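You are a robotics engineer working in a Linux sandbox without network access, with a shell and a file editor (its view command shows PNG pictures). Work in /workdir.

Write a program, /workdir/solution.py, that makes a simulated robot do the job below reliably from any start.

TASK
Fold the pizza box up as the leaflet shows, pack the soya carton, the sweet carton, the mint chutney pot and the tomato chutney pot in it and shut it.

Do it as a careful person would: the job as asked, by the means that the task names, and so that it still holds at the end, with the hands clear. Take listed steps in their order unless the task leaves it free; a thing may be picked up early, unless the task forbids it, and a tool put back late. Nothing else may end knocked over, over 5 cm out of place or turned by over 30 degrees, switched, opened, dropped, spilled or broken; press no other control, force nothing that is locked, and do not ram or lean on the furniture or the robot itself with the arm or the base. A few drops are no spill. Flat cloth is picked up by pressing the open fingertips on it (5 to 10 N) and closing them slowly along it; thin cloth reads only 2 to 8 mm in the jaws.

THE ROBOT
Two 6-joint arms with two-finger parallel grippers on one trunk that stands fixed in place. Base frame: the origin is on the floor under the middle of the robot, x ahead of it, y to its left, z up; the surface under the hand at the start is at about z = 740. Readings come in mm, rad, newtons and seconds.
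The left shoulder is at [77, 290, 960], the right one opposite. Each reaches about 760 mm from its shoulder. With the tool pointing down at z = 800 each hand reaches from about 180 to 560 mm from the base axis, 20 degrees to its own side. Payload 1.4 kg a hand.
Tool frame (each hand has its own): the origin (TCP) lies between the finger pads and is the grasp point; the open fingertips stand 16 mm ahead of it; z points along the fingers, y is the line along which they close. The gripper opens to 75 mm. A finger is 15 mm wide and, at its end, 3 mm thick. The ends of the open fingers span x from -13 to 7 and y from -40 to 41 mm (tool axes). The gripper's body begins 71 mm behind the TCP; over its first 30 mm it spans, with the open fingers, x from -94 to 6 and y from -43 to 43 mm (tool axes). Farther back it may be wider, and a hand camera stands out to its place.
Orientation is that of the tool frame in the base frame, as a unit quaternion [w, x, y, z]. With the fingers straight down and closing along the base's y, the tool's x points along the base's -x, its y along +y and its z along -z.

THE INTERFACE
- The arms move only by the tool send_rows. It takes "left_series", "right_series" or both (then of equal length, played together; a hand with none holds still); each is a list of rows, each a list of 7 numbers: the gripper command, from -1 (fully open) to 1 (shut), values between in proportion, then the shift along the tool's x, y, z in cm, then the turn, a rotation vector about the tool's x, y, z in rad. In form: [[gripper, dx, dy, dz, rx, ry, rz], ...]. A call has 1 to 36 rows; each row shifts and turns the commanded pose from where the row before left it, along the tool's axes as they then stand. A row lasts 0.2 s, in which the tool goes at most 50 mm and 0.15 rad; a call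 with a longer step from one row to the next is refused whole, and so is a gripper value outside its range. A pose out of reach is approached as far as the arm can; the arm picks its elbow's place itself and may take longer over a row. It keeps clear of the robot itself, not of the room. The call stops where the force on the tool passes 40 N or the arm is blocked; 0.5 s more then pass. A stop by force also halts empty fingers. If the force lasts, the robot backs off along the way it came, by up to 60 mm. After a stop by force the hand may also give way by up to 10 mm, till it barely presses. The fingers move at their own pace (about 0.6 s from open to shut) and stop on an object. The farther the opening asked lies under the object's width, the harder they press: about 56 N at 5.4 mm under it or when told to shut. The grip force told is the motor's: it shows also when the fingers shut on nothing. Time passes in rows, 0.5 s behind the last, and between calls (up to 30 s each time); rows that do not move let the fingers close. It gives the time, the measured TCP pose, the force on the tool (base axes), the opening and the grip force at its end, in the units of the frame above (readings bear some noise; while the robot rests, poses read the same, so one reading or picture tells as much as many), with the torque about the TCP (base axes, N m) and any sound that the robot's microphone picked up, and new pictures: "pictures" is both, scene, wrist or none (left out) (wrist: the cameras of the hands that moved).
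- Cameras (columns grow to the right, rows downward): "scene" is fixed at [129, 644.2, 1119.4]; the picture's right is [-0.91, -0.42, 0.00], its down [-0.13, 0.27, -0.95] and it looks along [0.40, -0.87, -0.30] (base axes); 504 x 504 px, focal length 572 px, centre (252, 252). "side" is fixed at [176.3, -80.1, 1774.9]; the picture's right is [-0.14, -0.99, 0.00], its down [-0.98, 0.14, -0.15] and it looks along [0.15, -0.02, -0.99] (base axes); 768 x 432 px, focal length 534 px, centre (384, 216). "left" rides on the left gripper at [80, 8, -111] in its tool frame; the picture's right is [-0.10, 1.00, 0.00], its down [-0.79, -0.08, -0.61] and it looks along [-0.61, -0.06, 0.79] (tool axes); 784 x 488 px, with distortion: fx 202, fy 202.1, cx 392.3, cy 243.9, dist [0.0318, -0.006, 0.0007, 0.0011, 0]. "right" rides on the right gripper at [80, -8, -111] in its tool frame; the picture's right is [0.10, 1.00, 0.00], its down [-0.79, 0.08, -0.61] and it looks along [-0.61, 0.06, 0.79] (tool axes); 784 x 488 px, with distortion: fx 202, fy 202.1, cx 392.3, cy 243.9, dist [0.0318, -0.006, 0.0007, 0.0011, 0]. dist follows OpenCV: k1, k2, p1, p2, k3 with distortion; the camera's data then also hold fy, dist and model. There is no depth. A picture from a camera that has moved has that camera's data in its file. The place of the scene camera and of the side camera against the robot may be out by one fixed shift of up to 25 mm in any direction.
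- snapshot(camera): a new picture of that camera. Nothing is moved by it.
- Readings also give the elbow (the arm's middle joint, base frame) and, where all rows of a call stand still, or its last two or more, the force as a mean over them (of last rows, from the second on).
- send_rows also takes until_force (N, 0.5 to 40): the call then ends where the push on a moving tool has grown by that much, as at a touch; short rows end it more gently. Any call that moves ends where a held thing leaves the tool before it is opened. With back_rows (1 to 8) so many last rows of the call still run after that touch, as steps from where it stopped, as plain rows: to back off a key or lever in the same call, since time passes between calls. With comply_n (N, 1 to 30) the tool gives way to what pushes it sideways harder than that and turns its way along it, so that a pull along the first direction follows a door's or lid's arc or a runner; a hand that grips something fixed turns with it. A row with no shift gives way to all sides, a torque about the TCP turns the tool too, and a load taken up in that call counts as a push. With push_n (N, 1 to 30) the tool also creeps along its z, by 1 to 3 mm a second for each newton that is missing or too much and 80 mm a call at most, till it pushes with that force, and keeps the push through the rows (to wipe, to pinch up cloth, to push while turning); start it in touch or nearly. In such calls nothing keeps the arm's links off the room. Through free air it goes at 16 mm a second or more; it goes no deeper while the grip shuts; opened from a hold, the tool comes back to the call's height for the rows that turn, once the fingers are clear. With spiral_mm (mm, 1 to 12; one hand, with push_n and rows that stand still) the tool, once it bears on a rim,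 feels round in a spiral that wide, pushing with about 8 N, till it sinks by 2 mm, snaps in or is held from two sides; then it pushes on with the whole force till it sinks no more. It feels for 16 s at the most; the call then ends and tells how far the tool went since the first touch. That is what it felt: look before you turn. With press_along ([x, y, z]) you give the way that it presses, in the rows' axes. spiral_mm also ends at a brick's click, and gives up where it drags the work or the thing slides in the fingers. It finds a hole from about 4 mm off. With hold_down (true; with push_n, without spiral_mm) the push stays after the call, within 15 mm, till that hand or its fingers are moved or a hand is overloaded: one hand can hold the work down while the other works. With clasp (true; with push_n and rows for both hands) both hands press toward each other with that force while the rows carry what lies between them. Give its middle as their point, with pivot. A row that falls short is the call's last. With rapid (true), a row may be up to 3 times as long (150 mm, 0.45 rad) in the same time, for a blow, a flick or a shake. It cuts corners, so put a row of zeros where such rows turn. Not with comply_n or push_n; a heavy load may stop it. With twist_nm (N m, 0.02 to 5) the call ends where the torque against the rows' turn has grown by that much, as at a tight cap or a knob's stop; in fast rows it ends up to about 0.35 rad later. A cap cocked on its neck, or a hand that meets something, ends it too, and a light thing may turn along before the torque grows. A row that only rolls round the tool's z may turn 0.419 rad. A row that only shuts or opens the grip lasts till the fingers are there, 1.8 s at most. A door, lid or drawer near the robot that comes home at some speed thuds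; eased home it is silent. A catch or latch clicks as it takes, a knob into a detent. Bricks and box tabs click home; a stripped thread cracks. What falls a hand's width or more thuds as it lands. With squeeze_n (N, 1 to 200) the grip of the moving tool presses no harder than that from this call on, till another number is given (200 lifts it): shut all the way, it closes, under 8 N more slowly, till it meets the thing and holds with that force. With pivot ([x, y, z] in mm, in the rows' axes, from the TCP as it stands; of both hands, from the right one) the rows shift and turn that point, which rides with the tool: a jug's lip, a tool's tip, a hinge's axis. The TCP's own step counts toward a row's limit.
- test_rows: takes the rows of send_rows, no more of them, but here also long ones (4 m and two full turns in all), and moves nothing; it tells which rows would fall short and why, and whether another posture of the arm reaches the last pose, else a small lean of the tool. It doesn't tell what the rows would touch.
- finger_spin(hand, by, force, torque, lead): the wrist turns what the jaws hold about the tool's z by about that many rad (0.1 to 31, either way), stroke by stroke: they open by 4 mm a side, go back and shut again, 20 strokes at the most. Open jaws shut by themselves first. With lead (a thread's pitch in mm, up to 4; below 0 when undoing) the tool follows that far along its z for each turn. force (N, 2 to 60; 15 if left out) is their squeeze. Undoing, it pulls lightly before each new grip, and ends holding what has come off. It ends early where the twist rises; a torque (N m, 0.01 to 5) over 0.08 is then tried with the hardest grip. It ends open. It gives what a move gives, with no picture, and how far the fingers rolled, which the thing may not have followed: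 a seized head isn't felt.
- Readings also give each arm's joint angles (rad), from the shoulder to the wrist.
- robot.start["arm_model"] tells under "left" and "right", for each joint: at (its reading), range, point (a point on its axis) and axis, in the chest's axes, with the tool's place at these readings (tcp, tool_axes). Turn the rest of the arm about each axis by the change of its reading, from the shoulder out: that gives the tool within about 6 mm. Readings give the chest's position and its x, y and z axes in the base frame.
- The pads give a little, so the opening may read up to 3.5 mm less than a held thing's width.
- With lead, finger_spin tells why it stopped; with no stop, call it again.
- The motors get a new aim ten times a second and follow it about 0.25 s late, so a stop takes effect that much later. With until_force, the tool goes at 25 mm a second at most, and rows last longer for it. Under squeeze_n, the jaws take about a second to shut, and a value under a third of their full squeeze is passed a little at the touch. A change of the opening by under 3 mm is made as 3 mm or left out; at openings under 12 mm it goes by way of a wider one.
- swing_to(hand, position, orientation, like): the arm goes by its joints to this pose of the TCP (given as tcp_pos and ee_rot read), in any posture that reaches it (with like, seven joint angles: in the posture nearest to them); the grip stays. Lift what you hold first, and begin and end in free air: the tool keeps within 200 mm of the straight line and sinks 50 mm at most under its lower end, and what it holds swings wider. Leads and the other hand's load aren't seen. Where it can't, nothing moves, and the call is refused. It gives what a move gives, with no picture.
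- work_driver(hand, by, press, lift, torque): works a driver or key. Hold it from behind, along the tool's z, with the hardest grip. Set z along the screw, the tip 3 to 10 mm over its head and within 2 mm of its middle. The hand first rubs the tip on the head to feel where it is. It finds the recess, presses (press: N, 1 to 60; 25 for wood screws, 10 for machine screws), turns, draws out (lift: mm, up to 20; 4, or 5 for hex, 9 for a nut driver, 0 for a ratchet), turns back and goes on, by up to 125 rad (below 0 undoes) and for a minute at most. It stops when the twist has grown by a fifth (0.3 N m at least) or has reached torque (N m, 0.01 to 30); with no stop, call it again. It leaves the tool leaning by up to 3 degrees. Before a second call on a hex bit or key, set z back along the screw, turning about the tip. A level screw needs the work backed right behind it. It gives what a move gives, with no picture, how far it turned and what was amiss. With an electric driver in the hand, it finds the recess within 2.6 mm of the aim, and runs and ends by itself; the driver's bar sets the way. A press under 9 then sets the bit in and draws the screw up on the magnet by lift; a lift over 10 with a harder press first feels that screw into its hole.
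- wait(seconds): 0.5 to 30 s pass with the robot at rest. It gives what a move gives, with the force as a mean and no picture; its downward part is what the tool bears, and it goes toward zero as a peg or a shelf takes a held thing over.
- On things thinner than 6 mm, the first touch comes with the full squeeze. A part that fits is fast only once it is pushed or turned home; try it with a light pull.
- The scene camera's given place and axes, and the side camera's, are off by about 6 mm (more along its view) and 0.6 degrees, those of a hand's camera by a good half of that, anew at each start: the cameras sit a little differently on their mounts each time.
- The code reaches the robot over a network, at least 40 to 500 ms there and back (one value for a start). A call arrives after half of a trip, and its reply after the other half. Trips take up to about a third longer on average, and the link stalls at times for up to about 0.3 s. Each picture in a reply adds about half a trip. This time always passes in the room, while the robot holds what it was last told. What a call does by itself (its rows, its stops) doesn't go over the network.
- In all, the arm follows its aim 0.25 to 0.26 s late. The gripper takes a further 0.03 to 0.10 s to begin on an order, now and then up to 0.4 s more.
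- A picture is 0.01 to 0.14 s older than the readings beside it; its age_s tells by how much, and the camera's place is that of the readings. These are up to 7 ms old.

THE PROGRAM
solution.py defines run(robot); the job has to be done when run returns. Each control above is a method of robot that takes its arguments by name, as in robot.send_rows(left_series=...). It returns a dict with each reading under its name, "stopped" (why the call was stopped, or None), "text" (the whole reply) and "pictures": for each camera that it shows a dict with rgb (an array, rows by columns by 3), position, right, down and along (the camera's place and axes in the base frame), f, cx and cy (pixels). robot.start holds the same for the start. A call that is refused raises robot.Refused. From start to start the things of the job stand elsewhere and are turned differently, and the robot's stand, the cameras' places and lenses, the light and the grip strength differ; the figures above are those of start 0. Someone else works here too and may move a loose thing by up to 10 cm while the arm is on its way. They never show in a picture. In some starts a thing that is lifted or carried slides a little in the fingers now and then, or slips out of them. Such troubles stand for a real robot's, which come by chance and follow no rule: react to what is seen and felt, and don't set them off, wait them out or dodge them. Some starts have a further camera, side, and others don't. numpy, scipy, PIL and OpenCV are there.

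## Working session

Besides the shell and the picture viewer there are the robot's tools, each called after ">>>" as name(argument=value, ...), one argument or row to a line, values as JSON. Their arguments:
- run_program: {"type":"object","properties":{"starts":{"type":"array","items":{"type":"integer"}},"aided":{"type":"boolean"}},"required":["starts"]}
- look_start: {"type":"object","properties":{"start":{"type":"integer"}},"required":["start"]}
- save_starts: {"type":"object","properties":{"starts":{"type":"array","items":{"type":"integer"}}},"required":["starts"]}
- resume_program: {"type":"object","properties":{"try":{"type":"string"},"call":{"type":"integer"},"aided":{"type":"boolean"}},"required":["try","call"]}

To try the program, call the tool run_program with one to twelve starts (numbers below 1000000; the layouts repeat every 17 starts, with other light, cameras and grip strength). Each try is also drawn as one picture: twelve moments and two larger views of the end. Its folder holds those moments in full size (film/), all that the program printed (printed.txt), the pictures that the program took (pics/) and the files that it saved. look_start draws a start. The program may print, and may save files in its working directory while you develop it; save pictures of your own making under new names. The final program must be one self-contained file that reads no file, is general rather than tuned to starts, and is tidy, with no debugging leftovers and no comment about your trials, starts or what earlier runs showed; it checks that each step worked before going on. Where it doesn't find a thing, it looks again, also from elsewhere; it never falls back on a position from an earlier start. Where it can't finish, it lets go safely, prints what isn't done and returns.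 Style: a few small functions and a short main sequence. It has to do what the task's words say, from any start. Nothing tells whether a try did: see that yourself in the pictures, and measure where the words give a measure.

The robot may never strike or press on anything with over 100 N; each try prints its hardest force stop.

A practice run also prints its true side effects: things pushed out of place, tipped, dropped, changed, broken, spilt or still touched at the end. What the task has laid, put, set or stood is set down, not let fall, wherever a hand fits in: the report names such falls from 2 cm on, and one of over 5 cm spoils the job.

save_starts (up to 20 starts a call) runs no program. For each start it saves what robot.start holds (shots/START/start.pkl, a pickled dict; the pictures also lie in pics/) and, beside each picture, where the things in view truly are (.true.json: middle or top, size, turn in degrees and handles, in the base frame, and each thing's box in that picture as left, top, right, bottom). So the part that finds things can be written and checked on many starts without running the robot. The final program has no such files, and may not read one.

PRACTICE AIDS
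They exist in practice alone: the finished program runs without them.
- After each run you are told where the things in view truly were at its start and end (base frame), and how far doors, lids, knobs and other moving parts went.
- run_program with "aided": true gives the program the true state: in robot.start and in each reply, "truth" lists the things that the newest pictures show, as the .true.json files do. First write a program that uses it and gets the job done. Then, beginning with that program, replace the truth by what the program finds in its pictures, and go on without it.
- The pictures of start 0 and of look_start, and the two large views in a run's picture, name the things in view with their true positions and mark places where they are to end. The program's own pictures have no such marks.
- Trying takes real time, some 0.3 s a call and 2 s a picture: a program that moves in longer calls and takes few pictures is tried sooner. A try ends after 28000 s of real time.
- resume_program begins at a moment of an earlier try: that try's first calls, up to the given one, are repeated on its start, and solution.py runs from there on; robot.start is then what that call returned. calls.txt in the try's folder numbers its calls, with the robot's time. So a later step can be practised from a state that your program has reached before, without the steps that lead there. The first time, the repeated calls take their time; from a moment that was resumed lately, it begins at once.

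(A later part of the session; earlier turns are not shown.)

```bash
cd /workdir; cat src/a_base.py src/b_box.py src/d_world.py
```

```text
"""Folds the pizza box as its leaflet shows, packs the two cartons and the two pots in it and shuts it.

Lengths are in mm, forces in N; angles are in degrees, except for joint angles and rotation vectors.
The box frame lies on the table under the middle of the box's floor: y points to the lid, z up.
"""
from copy import deepcopy
from typing import NamedTuple

import cv2
import numpy as np
from scipy.optimize import least_squares, minimize
from scipy.spatial.transform import Rotation

TABLE = 740.0
EX, EY, EZ = np.eye(3)


class Stuck(Exception):
    """A step could not be done."""


class Stopped(Stuck):
    """The robot ended a move early."""


def vec(*values):
    return np.array(values, float)


def spin(rotvec):
    return cv2.Rodrigues(np.array(rotvec, float))[0]


def rotvec_of(R):
    return Rotation.from_matrix(R).as_rotvec()


def rx(degrees):
    return spin(np.radians(degrees) * EX)


def ry(degrees):
    return spin(np.radians(degrees) * EY)


def rz(degrees):
    return spin(np.radians(degrees) * EZ)


def sincos(degrees):
    return np.sin(np.radians(degrees)), np.cos(np.radians(degrees))


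def wrap(degrees):
    return (degrees + 180) % 360 - 180


def heading(direction):
    return np.degrees(np.arctan2(direction[1], direction[0]))


def down(yaw, lean=0.0, toward=0.0):
    """The tool pointing down with its x at the heading yaw, its top then leant toward a heading."""
    return rz(toward) @ ry(lean) @ rz(yaw - toward) @ np.diag([1.0, -1.0, -1.0])


# ---------------------------------------------------------------- kinematics

SIDE = {'left': 1.0, 'right': -1.0}
LIMITS = np.array([[-2.58, 3.02], [-1.53, 2.05], [0.30, 3.05], [-1.535, 1.535], [0.04, 3.10], [-2.059, 2.059]])
WRIST_TO_TCP = vec(44, 0, 166.3)
TIP = vec(0, 0, 16)


def links(hand):
    """Axis and offset of each joint, from the shoulder out."""
    s = SIDE[hand]
    return [(-s * EZ, vec(60, 300 * s, 960)), (EY, vec(20, 0, 0)), (EY, vec(0, 0, 264)),
            (EY, vec(-60, 0, 245)), (-s * EX, vec(0, 0, 74)), (EY, vec(0, 0, 0))]


def forward(hand, q, flaws=None):
    """TCP position, orientation and Jacobian at the joint angles q; flaws shift and turn each link."""
    p, R, points, axes = np.zeros(3), np.eye(3), [], []
    for i, (axis, offset) in enumerate(links(hand)):
        p = p + R @ offset
        if flaws is not None:
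            p, R = p + R @ flaws[i, :3], R @ spin(flaws[i, 3:])
        points.append(p)
        axes.append(R @ axis)
        R = R @ spin(q[i] * axis)
    R = R @ spin(SIDE[hand] * np.pi / 2 * EX)
    p = p + R @ WRIST_TO_TCP
    return p, R, np.vstack([np.cross(axes, p - np.array(points)).T, np.array(axes).T])


def inverse(hand, p, R):
    """Joint angles for a TCP pose, and the least margin to a joint's limit (negative out of reach)."""
    s, upper, lower = SIDE[hand], 264.0, 252.3
    wrist = p - R @ WRIST_TO_TCP - links(hand)[0][1]
    x, _, z = (rz(-heading(wrist)) @ R).T
    pitch = np.pi + np.arctan2(-z[0], -z[2])
    axis5 = vec(np.cos(pitch), 0, -np.sin(pitch))
    out = np.hypot(wrist[0], wrist[1]) - 20 - 74 * np.sin(pitch)
    up = wrist[2] - 74 * np.cos(pitch)
    span = np.hypot(out, up)
    bend = np.arccos(np.clip((span ** 2 - upper ** 2 - lower ** 2) / (2 * upper * lower), -1, 1))
    shoulder = np.arctan2(out, up) - np.arctan2(lower * np.sin(bend), upper + lower * np.cos(bend))
    elbow = bend + 0.2402
    q = vec(-s * np.radians(heading(wrist)), shoulder, elbow, pitch - shoulder - elbow,
            np.pi / 2 + s * np.arcsin(np.clip(z[1], -1, 1)), s * np.arctan2(np.cross(axis5, x) @ -z, axis5 @ x))
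    return q, min((q - LIMITS[:, 0]).min(), (LIMITS[:, 1] - q).min(), (upper + lower - span) / 150)


def reading(reply, hand):
    """The TCP pose as the motors tell it."""
    w, x, y, z = reply[hand + '_ee_rot']
    return vec(*reply[hand + '_tcp_pos']), Rotation.from_quat([x, y, z, w]).as_matrix()


# ---------------------------------------------------------------- the blank

HALF_CARD = 1.5


class Panel(NamedTuple):
    """A panel of the flat blank: its crease lies `at` mm along the direction `out`, which leads away from its parent."""
    parent: str
    out: np.ndarray
    at: float
    outline: np.ndarray


def blank_panels():
    """The panels by name, parents first; + and - tell the side of the box's x axis."""
    def whole(*half):
        return vec(*half, *[(-x, y) for x, y in reversed(half)])

    panels = {
        'floor': Panel('', EX, 0, whole((86.5, -91.5), (86.5, 91.5))),
        'front': Panel('floor', -EY, 91.5, whole((86.5, -141.6), (86.5, -91.5))),
        'top': Panel('front', -EY, 141.6, whole((84, -148.3), (84, -141.6))),
        'inner': Panel('top', -EY, 148.3, whole((30, -196), (32, -199), (63, -199), (65, -196), (80.5, -196), (84, -148.3))),
        'back': Panel('floor', EY, 91.5, whole((86.5, 91.5), (86.5, 141.2))),
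        'lid': Panel('back', EY, 141.2, whole((82, 141.2), (82, 314.7))),
        'flap': Panel('lid', EY, 314.7, whole((76.5, 314.7), (64.5, 356)))}
    ear = vec((89, 88.2), (134.8, 88.2), (134.8, 126), (124.5, 146.5), (89, 146.5))
    wing = vec((82, 147), (84, 147), (105, 160), (114, 172), (117, 178), (122.6, 191), (123.8, 196), (123.8, 291), (86, 306), (82, 306))
    for s, mark in ((1, '+'), (-1, '-')):
        panels['side' + mark] = Panel('floor', s * EX, 86.5, vec((86.5, -88.2), (136.5, -88.2), (136.5, 88.2), (86.5, 88.2)) * (s, 1))
        panels['front ear' + mark] = Panel('side' + mark, -EY, 88.2, ear * (s, -1))
        panels['back ear' + mark] = Panel('side' + mark, EY, 88.2, ear * (s, 1))
        panels['wing' + mark] = Panel('lid', s * EX, 82, wing * (s, 1))
    return panels


def blank_map():
    """The number of the panel at each square mm of the flat blank, counted from 1."""
    labels = np.zeros((800, 800), np.uint8)
    for number, panel in enumerate(PANELS.values(), 1):
        cv2.fillPoly(labels, [np.round(panel.outline + 400).astype(np.int32)], number)
    return labels


def edge_samples(outline, spacing=5.0):
    """Points along an outline and the outward normals there."""
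    points, normals = [], []
    hand = np.sign(cv2.contourArea(outline.astype(np.float32), True))
    for a, b in zip(outline, np.roll(outline, -1, 0)):
        length = np.linalg.norm(b - a)
        tx, ty = (b - a) / length
        for along in np.arange(3, length - 2.9, spacing):
            points.append((a[0] + along * tx, a[1] + along * ty, 0))
            normals.append((hand * ty, -hand * tx, 0))
    return vec(*points), vec(*normals)


PANELS = blank_panels()
CREASES = list(PANELS)[1:]
BLANK_MAP = blank_map()
EDGES = [edge_samples(panel.outline) for panel in PANELS.values()]
EDGE_POINT, EDGE_NORMAL = (np.vstack(part) for part in zip(*EDGES))
EDGE_PANEL = np.concatenate([[i] * len(points) for i, (points, _) in enumerate(EDGES)])


def panel_frames(angles):
    """For each panel the rotation and shift that take the flat blank into the box frame, at these crease angles."""
    frames = {'floor': (np.eye(3), HALF_CARD * EZ)}
    for name, angle in zip(CREASES, angles):
        parent, out, at, _ = PANELS[name]
        R, t = frames[parent]
        fold = spin(np.radians(angle) * vec(out[1], -out[0], 0))
        frames[name] = R @ fold, t + R @ (at * out - fold @ (at * out))
    return tuple(np.array(part) for part in zip(*frames.values()))


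def folded(panel, point, angles):
    """Where a point of the flat blank comes to lie with the named creases at these angles."""
    R, t = (part[list(PANELS).index(panel)] for part in panel_frames([angles.get(name, 0) for name in CREASES]))
    return R @ point + t


def hits_box(angles, eye, points):
    """Which of the rays from the eye through the points meet the box."""
    hit = np.zeros(len(points), bool)
    for number, (R, t) in enumerate(zip(*panel_frames(angles)), 1):
        start, rays = (eye - t) @ R, (points - eye) @ R
        far = -start[2] / (rays[:, 2] + 1e-9)
        x, y = np.clip(start[:2] + far[:, None] * rays[:, :2] + 400.5, 0, 799).astype(int).T
        hit |= (far > 0) & (BLANK_MAP[y, x] == number)
    return hit


def silhouette(angles, eye):
    """The edge samples that show against the background: index, offset to the card's face, place and outward direction."""
    R, t = (part[EDGE_PANEL] for part in panel_frames(angles))
    points, normals = np.einsum('nij,nj->ni', R, EDGE_POINT) + t, np.einsum('nij,nj->ni', R, EDGE_NORMAL)
    outward = np.cross(np.cross(R[:, :, 2], normals), points - eye)
    outward *= (np.sign(np.sum(outward * normals, 1)) / np.linalg.norm(outward, axis=1))[:, None]
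    face = HALF_CARD * np.sign(np.sum(outward * R[:, :, 2], 1))
    points = points + face[:, None] * R[:, :, 2]
    seen = np.flatnonzero(~hits_box(angles, eye, points + 2 * outward) & ~hits_box(angles, eye, points + 5 * outward))
    return seen, face[seen], points[seen], outward[seen]


def edge_places(angles, index, face):
    R, t = (part[EDGE_PANEL[index]] for part in panel_frames(angles))
    return np.einsum('nij,nj->ni', R, EDGE_POINT[index] + face[:, None] * EZ) + t


# ---------------------------------------------------------------- what is known

APEX = vec(7, 39.2, 12.5)    # the tool point at which fingertip_pixel finds an open finger
SLOTS = {'left': np.s_[3:45], 'right': np.s_[45:87]}


class World:
    """A Kalman filter over the box's place and the flaws of both arms and their cameras, with the crease angles beside it."""

    def __init__(self):
        self.state, sigma = np.zeros(87), np.ones(87)
        for hand in SIDE:
            flaws = [np.r_[[2.0] * 3, 0.005 + 0.04 * np.abs(axis)] for axis, _ in links(hand)] + [vec(4, 4, 4, 0.008, 0.008, 0.008)]
            flaws[0][:3] = 5
            sigma[SLOTS[hand]] = np.ravel(flaws)
        self.spread = np.diag(sigma ** 2)
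        self.angles, self.doubts = np.zeros(len(CREASES)), np.full(len(CREASES), 0.05)
        self.limits = {}

    @property
    def origin(self):
        return vec(self.state[0], self.state[1], TABLE)

    @property
    def axes(self):
        return rz(self.state[2])

    def angle(self, crease):
        return self.angles[CREASES.index(crease)]

    def expect(self, crease, angle, doubt):
        self.angles[CREASES.index(crease)], self.doubts[CREASES.index(crease)] = angle, doubt
        NEW.add(crease)  #dev

    def loosen(self, shift=8.0, turn=3.0):
        """The box may have moved, and its raised panels a little."""
        self.doubts = np.maximum(self.doubts, 3.0 * (self.angles > 3))
        self.spread[:3], self.spread[:, :3] = 0, 0
        self.spread[:3, :3] = np.diag([shift, shift, turn]) ** 2

    def join_arms(self, places):
        """Shifts and turns the arms' bases so that the places where each found the box become one; their flaws are then final."""
        def base_flaw(hand, place):
            base, old, turn = links(hand)[0][1], self.state[SLOTS[hand]][:6], rz(place[2] - places[hand][2])
            return np.r_[vec(*place[:2], 0) + turn @ (base + old[:3] - vec(*places[hand][:2], 0)) - base, rotvec_of(turn @ spin(old[3:]))]

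        self.state[:3] = least_squares(lambda place: np.ravel([base_flaw(hand, place) / (6, 6, 6, 1, 1, 0.045) for hand in SIDE]),
                                       self.state[:3]).x
        for hand in SIDE:
            self.state[SLOTS[hand]][:6] = base_flaw(hand, self.state[:3])
        self.spread[3:], self.spread[:, 3:] = 0, 0

    def tool(self, hand, q, slack, state=None):
        """The true TCP pose at the joint readings q; slack tells to which side the shoulder's play was last taken up."""
        flaws = (self.state if state is None else state)[SLOTS[hand]].reshape(7, 6)
        weight = 8.6 * np.sin(q[1]) + 5.3 * np.sin(q[1] + q[2] - 0.24) + 1.5 * np.sin(q[1:4].sum())
        return forward(hand, q + vec(-0.0033 * slack, 0.0013 * (weight - 9), 0, 0, 0, 0), flaws)[:2]

    def camera(self, picture, state=None):
        """The true pose of the camera that took a picture."""
        flaw = (self.state if state is None else state)[SLOTS[picture['camera']]][-6:]
        position, axes = nudged(picture['mount'], flaw)
        p, R = self.tool(picture['camera'], picture['joints'], picture['slack'], state)
        return p + R @ position, R @ axes

    def camera_at_box(self, picture, state):
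        position, axes = self.camera(picture, state)
        back = rz(-state[2])
        return back @ (position - vec(state[0], state[1], TABLE)), back @ axes

    def slopes(self, measure, camera):
        """The Jacobian of a measure of the state that depends on the box and one camera."""
        value = measure(self.state)
        H = np.zeros((len(value), len(self.state)))
        for i in np.r_[0:3, SLOTS[camera]]:
            H[:, i] = (measure(self.state + 1e-4 * (np.arange(len(self.state)) == i)) - value) / 1e-4
        return H

    def learn_fingertips(self, pictures):
        """Ties a hand's camera to its open fingertips, from pictures with different backgrounds."""
        first = pictures[0]
        grey = np.max([cv2.GaussianBlur(picture['rgb'].astype(np.float32).mean(2), (0, 0), 0.5) for picture in pictures], 0)

        def apexes(state):
            return project(first, nudged(first['mount'], state[SLOTS[first['camera']]][-6:]), APEX * vec((1, 1, 1), (1, -1, 1))).ravel()

        miss = np.ravel([fingertip_pixel(grey, guess) for guess in apexes(self.state).reshape(2, 2)]) - apexes(self.state)
        if np.all(np.abs(miss) < 14):
            H = self.slopes(apexes, first['camera'])
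            gain = self.spread @ H.T @ np.linalg.inv(H @ self.spread @ H.T + 0.4 ** 2 * np.eye(4))
            self.state, self.spread = self.state + gain @ miss, self.spread - gain @ H @ self.spread

    def card_limit(self, picture):
        """The brownness that parts card from table in this camera's pictures."""
        if picture['camera'] not in self.limits:
            colours = colours_at(picture, project(picture, self.camera(picture), table_grid(220, 560, -560, 400, 4, TABLE)))
            lit = colours[..., 1] > 0.6 * np.percentile(colours[..., 1], 80)
            counts, bins = np.histogram(brownness(colours[lit]), np.arange(-0.3, 1.0, 0.02))
            counts = np.convolve(counts, [1, 2, 3, 2, 1], 'same')
            gap = round(CARD_OVER_TABLE / 0.02)
            self.limits[picture['camera']] = bins[np.argmax(counts[:-gap] * np.sqrt(counts[gap:]))] + 0.01 + CARD_OVER_TABLE / 2
        return self.limits[picture['camera']]

    def votes(self, picture, grid):
        """For points of the table: 1 where the picture shows card toward them, -1 where it doesn't, 0 where it can't tell."""
        colours = colours_at(picture, project(picture, self.camera(picture), grid))
        above = brownness(colours) - self.card_limit(picture)
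        lit = colours[..., 1] > 0.45 * np.percentile(colours[..., 1][colours[..., 1] > 0], 80)
        return (lit * np.where((above > 0) & (above < 0.3), 1, -1)).astype(np.float32)

    def search(self, picture, turns, reach=np.inf):
        """Puts the box where its shape best covers the card in a picture, trying these turns of it and shifts up to reach."""
        grid, patch = table_grid(-240, 1040, -880, 680, 4, TABLE), table_grid(-400, 400, -400, 400, 4, 0)
        sight = grid - self.camera(picture)[0]
        votes = self.votes(picture, grid) * (sight[..., 2] ** 2 / np.sum(sight ** 2, 2)).astype(np.float32)
        eye, places, best = self.camera_at_box(picture, self.state)[0], grid[100:-99, 100:-99, :2], (-np.inf,)
        near = (np.linalg.norm(places - self.state[:2], axis=2) < reach).astype(np.uint8)
        shape = hits_box(self.angles, eye, patch.reshape(-1, 3)).reshape(patch.shape[:2]).astype(np.float32)
        shape = 1.5 * shape - 0.5 * cv2.dilate(shape, np.ones((11, 11)))
        for yaw in self.state[2] + turns:
            turned = cv2.warpAffine(shape, cv2.getRotationMatrix2D((100, 100), -yaw, 1), shape.shape)
            _, score, _, (column, row) = cv2.minMaxLoc(cv2.matchTemplate(votes, turned, cv2.TM_CCORR), near)
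            best = max(best, (score, *places[row, column], yaw))
        self.state[:3] = best[1:]
        self.loosen(25, 6)

    def read_creases(self, picture):
        """Gives each crease in doubt the angle at which the box's shape best covers the card in a picture and ends at sharp edges."""
        patch, pose = table_grid(-260, 260, -300, 420, 4, 0), self.camera_at_box(picture, self.state)
        votes = self.votes(picture, self.origin + patch @ self.axes.T).ravel()
        rays, votes = patch.reshape(-1, 3)[votes != 0], votes[votes != 0]
        for i in np.flatnonzero(self.doubts >= UNSURE):
            tries = np.arange(max(0, self.angles[i] - 2.5 * self.doubts[i]), self.angles[i] + 2.5 * self.doubts[i], 3.0)
            shapes = np.where(np.arange(len(CREASES)) == i, tries[:, None], self.angles)
            scores = [votes[hits_box(shape, pose[0], rays)].sum() - 30 * blurred_outline(picture, pose, shape) for shape in shapes]
            self.angles[i], self.doubts[i] = tries[np.argmax(scores - ((tries - self.angles[i]) / self.doubts[i]) ** 2)], 4.0

    def see(self, picture, least):
        """Updates everything from the box's outline in a picture; gives the count of its points found, or 0 if they are too few."""
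        def away_from(pose):
            def measure(state):
                position, axes = self.camera_at_box(picture, state)
                return np.r_[position - pose[0], rotvec_of(axes @ pose[1].T)]
            return measure

        noise = np.diag(vec(0.7, 0.7, 0.7, 0.0025, 0.0025, 0.0025) ** 2)
        guess = self.camera_at_box(picture, self.state)
        H = self.slopes(away_from(guess), picture['camera'])
        before = H @ self.spread @ H.T + noise
        change, after, support = match_box(picture, guess, before, self.angles, self.doubts, self.card_limit(picture))
        if support < least:
            return 0
        start, measure = self.state, away_from(nudged(guess, change))
        for _ in range(3):
            H = self.slopes(measure, picture['camera'])
            gain = self.spread @ H.T @ np.linalg.inv(H @ self.spread @ H.T + noise)
            self.state = start + gain @ (H @ (self.state - start) - measure(self.state))
        settled = np.eye(len(start)) - gain @ H
        self.spread = settled @ self.spread @ settled.T + gain @ (noise + after[:6, :6]) @ gain.T
        self.angles, self.doubts = self.angles + change[6:], np.sqrt(np.diag(after)[6:])
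        return support

    def has_stayed(self, picture):
        """Whether a picture shows what little it shows of the box's outline where that was."""
        now = deepcopy(self)
        now.loosen(5, 2)
        return now.see(picture, 30) > 0 and np.linalg.norm(now.state[:3] - self.state[:3]) < 7

    def locate(self, picture, least):
        """Finds the box again, where it was or where its shape suggests, and then the creases in doubt; tells whether it did."""
        stayed, moved = deepcopy(self), deepcopy(self)
        stayed.loosen(12, 4)
        moved.search(picture, np.arange(-24, 25, 4.0), 150)
        here, there = stayed.see(picture, least), moved.see(picture, least)
        SCORE[:] = here, there  #dev
        if here or there:
            vars(self).update(vars(stayed if here > 0.9 * there else moved))
            if self.doubts.max() >= UNSURE:
                self.read_creases(picture)
                self.see(picture, least)
        return bool(here or there)


def labelled(picture, camera, reply, slack=0.0):
    """A picture with what World needs to know of it: its camera, that camera's mount and the arm's joints."""
    position = vec(*picture['position'])
    u, _, vt = np.linalg.svd(vec(picture['right'], picture['down'], picture['along']).T)
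    p, R = reading(reply, camera)
    return dict(picture, camera=camera, mount=((position - p) @ R, R.T @ u @ vt), joints=inverse(camera, p, R)[0], slack=slack)
```

```bash
cd /workdir; cat src/e_arm.py
```

```text
# ---------------------------------------------------------------- the arms

GIVE = 1 / vec(80, 80, 80, 10, 10, 10)          # rad per N m by which each motor gives way
FLEX = vec(1, 1, 1.7, 6, 6, 6) / 1000           # rad per N m by which each joint bends, unseen by its motor
STICKING = vec(6, 12, 13, 8, 7, 7) / 1000       # rad by which each joint trails its command
WRIST_TORQUE = 3.3                              # N m that the wrist bears without being taken for blocked
OPEN = 75.0
NO_FORCE = np.zeros(3)
TABLE_EDGE = 262.0          # beyond this x there is always table
SHELF = (192, 865)          # the robot's own shelf ends before this x and below this z; no command may enter it
HAND_CORNERS = vec((7, 26, -55), (7, -26, -55), (-99, 15, -65), (-99, -15, -65), (103, 0, -100))    # with the jaws shut


class Aim(NamedTuple):
    """A true TCP pose, the jaws' opening (None keeps it) and the force to exert at the tool point `at`; base frame."""
    p: np.ndarray
    R: np.ndarray
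    jaws: float = None
    force: np.ndarray = NO_FORCE
    at: np.ndarray = TIP

    def shifted(self, shift):
        return self._replace(p=self.p + shift)


def tip_at(point, R, jaws=None):
    return Aim(vec(*point) - R @ TIP, R, jaws)


def shelf_gap(p, R, jaws):
    """How far a hand stays ahead of the robot's shelf."""
    corners = p + (HAND_CORNERS + np.sign(HAND_CORNERS) * jaws / 2 * EY) @ R.T
    return min(corners[corners[:, 2] < SHELF[1], 0], default=np.inf) - SHELF[0]


class Arm:
    """Moves one soft arm to true poses: it allows for the arm's flaws, its friction and its give under a load."""

    def __init__(self, job, hand):
        self.job, self.world, self.hand = job, job.world, hand
        self.lag = np.array([-STICKING, STICKING])
        self.slack, self.jaws, self.force, self.at = np.zeros(6), OPEN, NO_FORCE, TIP
        self.meant, self.command = self.joints, None
        self.home = Aim(vec(250, 420 * SIDE[hand], 985), down(180 + 15 * SIDE[hand]), OPEN)

    @property
    def joints(self):
        return inverse(self.hand, *reading(self.job.reply, self.hand))[0]

    @property
    def width(self):
        return self.job.reply[self.hand + '_gripper_width']

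    @property
    def grip(self):
        return self.job.reply[self.hand + '_grip_force']

    def torques(self, q, force, lever):
        return forward(self.hand, q)[2].T @ np.r_[force, np.cross(lever, force)] / 1000

    def pose(self, q=None):
        """The true TCP pose at some joint readings of the unloaded arm, or else now."""
        if q is None:
            q = self.joints - FLEX * self.torques(self.joints, self.force, reading(self.job.reply, self.hand)[1] @ self.at)
        return self.world.tool(self.hand, q, self.slack[0])

    def point(self, on=TIP):
        """Where a point of the tool is, in the box frame."""
        p, R = self.pose()
        return (p + R @ on - self.world.origin) @ self.world.axes

    def solve(self, p, R):
        """The joint readings at a true pose, and their margin."""
        shift, turn = np.zeros(3), np.eye(3)
        for _ in range(4):
            q, margin = inverse(self.hand, p + shift, turn @ R)
            (p_read, R_read), (p_true, R_true) = forward(self.hand, q)[:2], self.pose(q)
            shift, turn = p_read - p_true, R_read @ R_true.T
        return q, margin

    def margin(self, *aims):
        return min(self.solve(aim.p, aim.R)[1] for aim in aims)

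    def ease(self, *aims):
        """The least margin at some aims, with the robot's shelf counted in."""
        solved = [(*self.solve(aim.p, aim.R), OPEN if aim.jaws is None else aim.jaws) for aim in aims]
        return min(min(margin, 0.1 + shelf_gap(*self.pose(q), jaws) / 80) for q, margin, jaws in solved)

    def swing(self, aim):
        """Goes to an aim through free air, whatever was commanded before."""
        q = self.solve(aim.p, aim.R)[0]
        self.slack = np.clip((q - self.joints) / STICKING, -1, 1)
        self.meant, self.force, self.command = q, NO_FORCE, forward(self.hand, q)[:2]
        self.job.call('swing_to', hand=self.hand, position=self.command[0].tolist(),
                      orientation=np.roll(Rotation.from_matrix(self.command[1]).as_quat(), 1).tolist(), like=np.insert(q, 2, 0).tolist())

    def rows_to(self, q, jaws, force, lever):
        """The rows that take the command on, so that the joints will read q under this force."""
        self.slack = np.clip(self.slack + 2 * (q - self.meant) / STICKING, -1, 1)
        for _ in range(4):
            p, R, _ = forward(self.hand, q + self.lag.mean(0) + self.slack * (self.lag[1] - self.lag[0]) / 2
                              + (GIVE + FLEX) * self.torques(q, force, lever))
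            too_near = -shelf_gap(p, R, jaws)
            if too_near < 1:
                break
            force = force + too_near / 7 * EX
        p0, R0 = self.command
        turn = rotvec_of(R0.T @ R)
        count = int(max(np.linalg.norm(p - p0) / 49, np.linalg.norm(turn) / 0.149)) + 1
        self.meant, self.command = q, (p, R)
        return [[float(np.clip(1 - 2 * jaws / OPEN, -1, 1)), *((p - p0) @ R0 @ spin(turn * i / count) / count / 10).tolist(),
                 *(turn / count).tolist()] for i in range(count)]

    def plan(self, aim, step, turn, by_joints):
        """The rows to an aim, in a straight line for the tool point that it names, or else by the joints."""
        (p0, R0), q0, jaws0, force0, at0 = self.pose(self.meant), self.meant, self.jaws, self.force, self.at
        q1 = self.solve(aim.p, aim.R)[0]
        aim = aim._replace(force=aim.force / max(1, np.abs(self.torques(q1, aim.force, aim.R @ aim.at)[3:]).max() / WRIST_TORQUE))
        self.jaws, self.force, self.at = jaws0 if aim.jaws is None else aim.jaws, aim.force, aim.at
        start, end, whole = p0 + R0 @ aim.at, aim.p + aim.R @ aim.at, rotvec_of(R0.T @ aim.R)
        load = np.linalg.norm(aim.force - force0) + np.linalg.norm(np.cross(R0 @ (aim.at - at0), force0)) / 100
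        count = 1 + int(max(np.linalg.norm(aim.p - p0) / step, np.linalg.norm(whole) / turn, load / 3,
                            by_joints * np.abs(q1 - q0).max() / turn))
        rows = []
        for share in np.arange(1, count + 1) / count:
            R = R0 @ spin(share * whole)
            q = q0 + share * (q1 - q0) if by_joints else self.solve(start + share * (end - start) - R @ aim.at, R)[0]
            jaws, force, at = (old + share * (new - old) for old, new in ((jaws0, self.jaws), (force0, aim.force), (at0, aim.at)))
            rows += self.rows_to(q, jaws, force, R @ at)
            check_hands(self, q)  #dev
        return rows

    def send(self, rows, **options):
        """Plays rows. A stop resets the commands of both hands, so the other hand then takes up its press again."""
        reply = self.job.call('send_rows', **{self.hand + '_series': rows}, **options)
        if reply['stopped']:
            other = self.job.left if self.hand == 'right' else self.job.right
            self.meant, self.force, self.command, other.command = self.joints, NO_FORCE, reading(reply, self.hand), reading(reply, other.hand)
            if other.force.any():
                other.send([row for share in np.linspace(0.2, 1, 5)
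                            for row in other.rows_to(other.meant, other.jaws, share * other.force, other.command[1] @ other.at)])
            raise Stopped(reply['stopped'])
        return reply

    def move(self, *aims, step=35, turn=0.11, by_joints=False, free=False, rest=0, **options):
        """Moves through aims; free says that nothing is touched at the end, so that the friction can be learnt."""
        if self.margin(*aims) < 0:
            raise Stuck(f'the {self.hand} hand cannot reach {aims[-1].p.round()}')
        before = self.joints
        if (aims[0].jaws or 0) > self.width:
            self.jaws = max(self.jaws, self.width)
        rows = [row for aim in aims for row in self.plan(aim, step, turn, by_joints)]
        rows += [[rows[-1][0], 0, 0, 0, 0, 0, 0]] * rest
        pictures = options.pop('pictures', 'none')
        for first in range(0, len(rows), 36):
            reply = self.send(rows[first:first + 36], pictures=pictures if first + 36 >= len(rows) else 'none', **options)
            astray = first + 36 >= len(rows) and np.linalg.norm(self.pose()[0] - aims[-1].p) > 60
            if astray or any('out of reach' in key for key in reply):
                self.swing(Aim(*self.pose()))
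                raise Stopped(f'the {self.hand} hand fell short')
        if free:
            self.learn_friction(before)

    def work_jaws(self, opening, squeeze=200):
        """Opens or shuts the jaws without moving the arm, and tells their width then."""
        self.jaws = opening
        self.send([[1 - 2 * opening / OPEN, 0, 0, 0, 0, 0, 0]], squeeze_n=squeeze)
        return self.width

    def learn_friction(self, before):
        trail = inverse(self.hand, *self.command)[0] - self.joints
        for joint, (way, moved) in enumerate(zip(self.slack, self.joints - before)):
            end = int(way > 0)
            if abs(way) > 0.95 and (way * moved > 0.003 or way * trail[joint] > way * self.lag[end, joint]):
                self.lag[end, joint] = np.clip(trail[joint], -0.04, 0.04)

    def settle(self, aim, tolerance=1.0):
        """Creeps up on an aim in free air."""
        for _ in range(4):
            p, R = self.pose()
            if np.linalg.norm(p + R @ aim.at - aim.p - aim.R @ aim.at) < tolerance:
                break
            error = self.solve(aim.p, aim.R)[0] - self.joints
            self.slack = np.where(np.abs(error) > 0.002, np.sign(error), self.slack)
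            self.move(aim, free=True)

    def follow(self, *aims, **options):
        """Moves through aims one by one; card that slips through the jaws ends a call, which is then taken up again."""
        for aim in aims:
            for last in (False, False, True):
                try:
                    self.move(aim, **options)
                    break
                except Stopped as stop:
                    if last or 'left the tool' not in str(stop):
                        raise

    def bear_down(self, aim, tolerance=9.0, **options):
        """Moves to an aim, and pushes down harder while the hand stays above it; tells whether it got there."""
        for extra in (0, 3, 6, 9):
            self.follow(aim._replace(force=aim.force - extra * EZ), **options)
            p, R = self.pose()
            if (p + R @ aim.at - aim.p - aim.R @ aim.at)[2] < tolerance:
                return True
        return False

    def above(self, aim, height):
        """The aim over another at a height of the TCP; the hand leans toward or from its shoulder only as far as its reach demands."""
        inward = rz(heading(links(self.hand)[0][1] - aim.p))
        ways = [aim._replace(p=vec(*aim.p[:2], height), R=inward @ ry(lean) @ inward.T @ aim.R) for lean in sorted(range(-24, 45, 4), key=abs)]
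        return next((way for way in ways if self.margin(way) > 0.01), ways[0])

    def travel(self, aim, height=TABLE + 130, **options):
        """Up to a height of the TCP, over to an aim and down to it."""
        lifted = [self.above(stop, height) for stop in (Aim(*self.pose(self.meant)), aim) if stop.p[2] < height - 1]
        self.move(*lifted, aim, by_joints=True, free=True, turn=0.14, **options)

    def withdraw(self, jaws=OPEN, height=TABLE + 90):
        """Lets go and rises along the fingers; the hand turns toward its posture at home only as far as its reach demands."""
        p, R = self.pose()
        self.meant = self.joints
        self.send(self.plan(Aim(p, R, jaws), 35, 0.11, False), squeeze_n=200)
        rise, turn = max(0, height - p[2]), rotvec_of(R.T @ self.home.R)
        ways = [Aim(p + rise * way, R @ spin(share * turn), jaws) for share in np.linspace(0, 0.5, 11) for way in (R[:, 2] / R[2, 2], EZ)]
        self.move(max(ways, key=lambda way: min(self.ease(way), 0.03)), step=15, free=True)

    def park(self):
        self.travel(self.home)

    def picture(self, aim=None, **options):
        """A picture of the hand's camera, from an aim or from where it is."""
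        if aim is None:
            reply = self.job.robot.snapshot(camera=self.hand)
        else:
            self.travel(aim, rest=2, pictures='wrist', **options)
            reply = self.job.reply
        return labelled(reply['pictures'][self.hand], self.hand, self.job.reply, self.slack[0])


class Job:
    """The robot, its last readings and what is known of the box and the snacks."""

    def __init__(self, robot):
        self.robot, self.reply, self.world = robot, robot.start, World()
        self.snacks, self.towel, self.table_edge, self.rolled, self.clicks = {}, None, TABLE_EDGE, False, 0
        self.left, self.right = Arm(self, 'left'), Arm(self, 'right')

    def call(self, control, **arguments):
        try:
            self.reply = getattr(self.robot, control)(**arguments)
        except self.robot.Refused as refusal:
            raise Stuck(f'the robot refused a move: {refusal}') from refusal
        self.clicks += str(self.reply.get('heard')).count('click')
        return self.reply

    def aim(self, point, R, jaws=None, force=NO_FORCE, on=TIP, at=None):
        """The aim that puts the tool point `on` at a point; point, orientation and force are given in the box frame."""
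        origin, axes = self.world.origin, self.world.axes
        return Aim(origin + axes @ (vec(*point) - R @ on), axes @ R, jaws, axes @ vec(*force), on if at is None else at)
```

```bash
cd /workdir; cat src/f_survey.py src/g_fold.py
```

```text
# ---------------------------------------------------------------- finding and moving the box

VIEWS = {'right': [((360, -200, 900), (180, 20, 180)), ((390, -140, 850), (115, 15, 90)), ((290, -160, 840), (135, 10, 0)),
                   ((430, -260, 840), (200, 25, 200)), ((380, -300, 850), (260, 15, 270)), ((300, -260, 830), (230, 5, 0))],
         'left': [((330, 60, 900), (130, 20, 130)), ((380, 20, 850), (80, 25, 110)), ((270, 60, 850), (70, 12, 0)),
                  ((370, 70, 860), (120, 5, 90)), ((280, 0, 840), (170, 10, 120)), ((300, -30, 840), (210, 15, 120)),
                  ((440, -100, 815), (95, 35, 95)), ((330, -110, 810), (95, 35, 95)), ((330, -80, 810), (185, 8, 150))]}
CAMERA = vec(80, 0, -111)   # in the tool frame
CLEAR = 62.0                # a fingertip this high passes over the walls
BLANK_MIDDLE = vec(0, 72, 0)
BLANK_SPREAD = 145.0        # how far the flat blank's weight lies from its middle
# The notches in one side of the blank: mouth, seat, and the least and greatest heading at which a finger can push there.
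NOTCHES = [(vec(129, 165, 0), vec(106, 153, 0), 140, 265), (vec(106, -168, 0), vec(90, -151, 0), 75, 195),
           (vec(100, 328, 0), vec(83, 313, 0), 170, 270)]


def survey(arm, turns):
    """Looks at the flat blank from several sides, which also shows the arm's flaws, and tells where this arm finds it."""
    world = arm.world
    before = world.state.copy(), world.spread.copy()
    for enough in (5, 3):
        world.state, world.spread = (part.copy() for part in before)
        pictures = [arm.picture(tip_at(point, down(*way), OPEN), height=0) for point, way in VIEWS[arm.hand]]
        world.learn_fingertips(pictures)
        seen = 0
        for picture in pictures:
            if not seen:
                world.search(picture, turns)
            seen += world.see(picture, 80) > 0
        D('survey', seen, world.state[:3])  #dev
        if seen >= enough:
            return world.state[:3].copy()
    raise Stuck('the blank was not found')


def overhead(arm, x, y, height=340, yaw=0):
    """The aim that has a hand's camera look down on a point of the box."""
    lean = 27 if arm.hand == 'left' else 0
    return arm.job.aim(vec(x, y, 0) + rx(lean) @ (height * EZ), rx(lean) @ down(yaw, lean / 5), on=CAMERA)


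def look(arm, *views, jaws=OPEN):
    """Finds the box, and the angles of the creases that are in doubt; a further view is taken only if need be."""
    world, (point, way) = arm.world, VIEWS[arm.hand][0]
    whole = overhead(arm, 85, 20, 310) if arm.hand == 'left' else overhead(arm, 65, 20)
    for view in (*views, whole, overhead(arm, 70, 20, 290), tip_at(point, down(*way))):
        if arm.margin(view) > 0.02:
            picture = arm.picture(view._replace(jaws=jaws))
            if world.locate(picture, 58):
                D('look', '%d/%d' % tuple(SCORE), world.state[:3], *[f'{n}:{a:.0f}' for n, a, d in zip(CREASES, world.angles, world.doubts) if n in NEW])  #dev
                NEW.clear()  #dev
                return picture
            D('blind')  #dev
    raise Stuck('the box is out of sight')


def come_down(arm, point, R, jaws, height=CLEAR + 10):
    """Brings the fingertips straight down to a point of the box frame, without touching anything."""
    high, low = arm.job.aim((point[0], point[1], height), R, jaws), arm.job.aim(point, R, jaws)
    arm.travel(high, squeeze_n=200)
    arm.settle(high, 3)
    arm.move(low, step=15, free=True)
    arm.settle(low, 2)


def pin(arm, x, y, R, jaws=OPEN, press=20.0):
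    """Holds the box's floor down on the table with the fingertips."""
    come_down(arm, (x, y, 17), R, jaws)
    arm.move(arm.job.aim((x, y, 0.5), R), arm.job.aim((x, y, 2.5), R, force=-press * EZ), step=4)


def unpin(arm):
    """Stops pressing, rises over the walls and draws back the way the hand leans."""
    p, R = arm.pose()
    arm.move(Aim(p, R), Aim(p + 8 * EZ, R), step=4)
    away = -R[:, 2] * (1, 1, 0)
    arm.move(Aim(p + 50 * EZ + 25 * away, R), Aim(p + 75 * EZ + 100 * away, R), step=20, free=True)


def off(place, goal):
    """How far a place (x, y and heading) of the box is from another, weighted by what matters for the arms' reach."""
    shift = goal - place + (rz(goal[2]) - rz(place[2])) @ BLANK_MIDDLE
    return np.linalg.norm([1.2 * shift[0], 0.8 * shift[1], 2.6 * wrap(shift[2])])


def extent(place):
    """How far the flat blank reaches ahead and to the left, where the other things stand."""
    return (EDGE_POINT @ rz(-place[2])).max(0)[:2] + place[:2]


def shoved(place, seat, way):
    """The places through which the flat blank slides as a point of it is pushed at a heading, one for each 5 mm."""
    yaw, step, contact = place[2], rz(way) @ (5 * EX), vec(*place[:2], 0) + rz(place[2]) @ seat
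    for _ in range(28):
        lever, contact = rz(yaw) @ (seat - BLANK_MIDDLE), contact + step
        yaw += np.degrees(np.cross(lever, step)[2] / (BLANK_SPREAD ** 2 + lever @ lever))
        yield vec(*(contact - rz(yaw) @ seat)[:2], yaw)


def best_shove(arm, goal):
    """The aims of the push within reach that brings the flat blank nearest to a place: into a notch, and on with it."""
    def cost(after):
        return off(after, goal) + 2 * np.maximum(extent(after) - free, 0).sum()

    job, place = arm.job, arm.world.state[:3]
    free = np.maximum(extent(place), extent(goal) + 5)
    edge = job.table_edge = min(job.table_edge, (EDGE_POINT @ rz(-place[2]))[:, 0].min() + place[0] + 25)
    mirrored = [(mouth * (-1, 1, 1), seat * (-1, 1, 1), 180 - first, 180 - last) for mouth, seat, first, last in NOTCHES]
    shoves = [(*min((cost(after), 5 * count) for count, after in enumerate(shoved(place, seat, way), 1)), way, mouth, seat)
              for mouth, seat, first, last in NOTCHES + mirrored for way in place[2] + np.linspace(first, last, 16)]
    for _, length, way, mouth, seat in sorted(shoves, key=lambda shove: shove[0]):
        inward, along = (links(arm.hand)[0][1] - arm.world.origin) @ arm.world.axes - seat, rz(way - place[2]) @ EX
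        lean = np.interp(np.hypot(*inward[:2]), (330, 630), (0, 43))
        for R in (down(heading(inward), lean, heading(inward)), *(rz(-place[2]) @ down(yaw, out) for out in (8, 18) for yaw in (90, 270))):
            aims = [job.aim(point, R, 0, force, TIP + 5 * EX * (lean > 5)) for point, force in (
                (mouth + 15 * EZ, NO_FORCE), (mouth, -2 * EZ), (seat, (seat - mouth) / 12 - 2 * EZ),
                (seat + length * along, 2.5 * along - 2 * EZ))]
            if aims[1].p[0] > edge and arm.ease(aims[0].shifted(50 * EZ), *aims) > 0.08:
                D('shove', seat[:2], wrap(way), length, list(shoved(place, seat, way))[length // 5 - 1])  #dev
                return aims
    raise Stuck('the blank is out of reach')


def shove_blank(arm, goal):
    """Pushes the flat blank toward a place, with the shut fingertips sliding on the table."""
    over, *stroke = best_shove(arm, goal)
    arm.travel(over.shifted(50 * EZ), height=0, squeeze_n=200)
    arm.move(over, step=15, free=True)
    arm.settle(over, 2)
    arm.move(*stroke, step=8)
    D('shoved', arm.pose()[0] - stroke[-1].p)  #dev
    unpin(arm)


def pull_box(arm, goal):
    """Slides the box to a place by the wall that the hand pinches."""
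    world, point, R = arm.world, arm.point(), arm.world.axes.T @ arm.pose()[1]
    world.state[:3] = goal
    arm.follow(arm.job.aim(point, R), step=12)
    arm.settle(arm.job.aim(point, R), 4)
    world.state[:2] += (world.axes @ (arm.point() - point))[:2]


def carry_box(arm, goal):
    """Takes the box by its far side and slides it to a place."""
    come_down(arm, (-90, 30, 22), down(90), 55)
    if 1 < arm.work_jaws(0, 20) < 6:
        pull_box(arm, goal)
    arm.withdraw(45)


def place_box(arm, goal, within=12.0):
    """Brings the box to a place, unless it lies there within so many mm."""
    for tries in range(10):
        if off(arm.world.state[:3], goal) < within + 2 * tries:
            return
        (carry_box if arm.world.angle('side-') > 60 else shove_blank)(arm, goal)
        look(arm)
    raise Stuck('the box does not slide')


# ---------------------------------------------------------------- creasing

# For each level crease: x and y where one hand holds the card down, and where along the crease the other lifts and folds.
HOLDS = {'side-': (15, -42, 65, 30), 'side+': (-5, -42, 65, 30), 'wing-': (24, 176, 282, 244), 'wing+': (-35, 156, 280, 225),
         'flap': (25, 188, -24, -24)}


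class Straddle:
    """A hand over a level crease, with its inner finger over the card and its outer finger at the panel's edge.

    Places are given by how far they lie outside the crease and above the table. A positive lean raises the outer finger;
    the pitch leans the hand along the crease, away from the other hand.
    """

    def __init__(self, arm, crease, along, pitch):
        panel = PANELS[crease]
        self.arm, self.out, self.length = arm, panel.out, (panel.outline @ panel.out[:2]).max() - panel.at
        self.hinge = panel.at * panel.out + along * np.abs(np.cross(panel.out, EZ))
        self.pitch = pitch * abs(panel.out[0])
        self.sense = min((1, -1), key=lambda s: abs(arm.solve(*arm.job.aim(self.hinge, down(heading(self.out) + 90 * s))[:2])[0][5]))

    def aim(self, finger, out, up, lean, width, push=(0, 0), jaws=None):
        """The aim that has the tip of the outer (1) or inner (-1) finger at a place and pushes outward and upward with it."""
        across = rz(heading(self.out))
        R = across @ ry(-lean) @ across.T @ down(heading(self.out) + 90 * self.sense, self.pitch, 90)
        corner = TIP + vec(6 * np.sign(R[1, 0] * self.pitch), finger * self.sense * width / 2, 0)
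        return self.arm.job.aim(self.hinge + out * self.out + up * EZ, R, jaws or width, push[0] * self.out + push[1] * EZ, corner)

    def station(self, angle, push=0.0, gap=0.0, climb=0.0):
        """The aim of the outer finger that holds the panel at an angle: by its edge, and from upright on by its face."""
        (s, c), radius = sincos(angle), self.length - 12
        lean, width = np.interp(angle, (40, 160), (-6, 0)), np.interp(angle, (30, 90, 160), (60, 40, 30))
        if angle > 90:
            return self.aim(1, radius * c + 1.5 * s + gap, radius * s + 1.5 * (1 - c), lean, width, push * vec(-s, c) + climb * vec(c, s))
        rise = np.interp(angle, (12, 30, 90), (-0.2, 0.3, 0.1))
        return self.aim(1, self.length * c + gap, max(1.5, self.length * s - 12), lean, width, (-push, push * rise + climb))

    def contact(self):
        """The angle at which the outer finger holds the panel, and how much nearer the crease than meant its tip lies."""
        tip = self.arm.point(self.arm.at) - self.hinge
        out, up = tip @ self.out, tip[2]
        if out < 0:
            return heading((out, up - 3)) % 360, self.length - 12 - np.hypot(out, up - 3)
        angle = np.degrees(np.arccos(min(out / self.length, 0.95)))
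        return angle, self.length * sincos(angle)[0] - 12 - up

    def descend(self, aim):
        high = aim._replace(p=vec(*aim.p[:2], TABLE + CLEAR + 20))
        self.arm.travel(high, height=0, squeeze_n=200)
        self.arm.settle(high, 4)
        self.arm.move(aim, step=15, free=True)
        self.arm.settle(aim, 2)

    def lift_edge(self):
        """Stands on the inner finger, takes the flat panel's edge with the very tip of the outer one and leans over with it.

        Tells whether the edge went so far that it stays clear of the table.
        """
        def stand(lean, drag, jaws=self.length - 6):
            return self.aim(-1, foot, 2.5, lean, max(jaws, arm.width - 1), (-drag, -23), jaws)

        arm, foot = self.arm, self.length + 7 - OPEN
        self.descend(self.aim(-1, foot, 9, 1, OPEN))
        arm.move(self.aim(-1, foot, 0.5, 1, OPEN), stand(1, 2, OPEN), stand(-4.3, 2, OPEN), step=4)
        arm.follow(stand(-4.3, 5), squeeze_n=8, rest=3)
        arm.follow(stand(-2, 7), turn=0.01)
        for lean, turn in ((1, 0.015), (18, 0.06), (27, 0.07)):
            arm.follow(stand(lean, 7.5), turn=turn, squeeze_n=12)
            if arm.grip < 2:
                break
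        D('edge', lean, arm.width, arm.grip)  #dev
        arm.follow(stand(min(lean, 8), 0, OPEN), self.aim(-1, foot, 12, 2, OPEN), squeeze_n=200)
        return lean > 20

    def fold_over(self, rest, peak):
        """Sweeps a raised panel upright, presses it on step by step to the peak angle and lets it spring back."""
        arm, start, push = self.arm, max(12, rest - 15), 3.5
        self.descend(self.station(start, gap=9).shifted(3 * EZ))
        arm.move(self.station(start, gap=6), *(self.station(angle, 5 if rest < 40 else np.interp(angle - rest, (0, 30), (0, 3)))
                                               for angle in np.arange(start, max(rest + 25, 75), 10)), step=5)
        angle, low = self.contact()
        trace = [round(angle), round(low)]  #dev
        for _ in range(14):
            if angle > peak - 3 or push > 12:
                break
            arm.move(self.station(min(angle + 18, peak), push, climb=np.clip(0.12 * low, -1.5, 2.5)), step=6)
            before, (angle, low) = angle, self.contact()
            push += 1.5 * (angle < before + 7)
            trace += [round(angle), round(low)]  #dev
        D('peak', *[f'{a}/{b}' for a, b in zip(trace[::2], trace[1::2])], push)  #dev
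        arm.move(*map(self.station, np.linspace(angle, min(angle, 75), 5)), self.aim(1, 20, CLEAR, 0, 48), step=12, free=True)


def bend(holder, folder, crease, least, place):
    """Lifts a flat panel's edge and folds the panel over, with the card held down, till it rests at the least angle or more."""
    world, (x, y, lift_at, fold_at) = folder.world, HOLDS[crease]
    for more in range(0, 24, 4):
        rest = world.angle(crease)
        if rest > least - more / 2:
            return
        if off(world.state[:3], place) > 24:
            holder.park()
            place_box(folder, place)
        lifter, sweeper = Straddle(folder, crease, lift_at, 0), Straddle(folder, crease, fold_at, 28)
        folder.travel(sweeper.station(90).shifted(vec(0, -40, 70)), height=0)
        pin(holder, x, y, down(-80, 47, -70) if PANELS[crease].parent == 'lid' else rx(34) @ down(0, 10), 0, 20)
        world.expect(crease, 10, 5)
        if rest > 20 or any(lifter.lift_edge() for _ in range(2)):
            world.expect(crease, 58, 24)
            sweeper.fold_over(rest, min(least + 72 + more, 170))
        unpin(holder)
        look(folder, sweeper.aim(1, -10, 100, 0, OPEN))
    raise Stuck(f'the {crease} panel does not stay up')
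```

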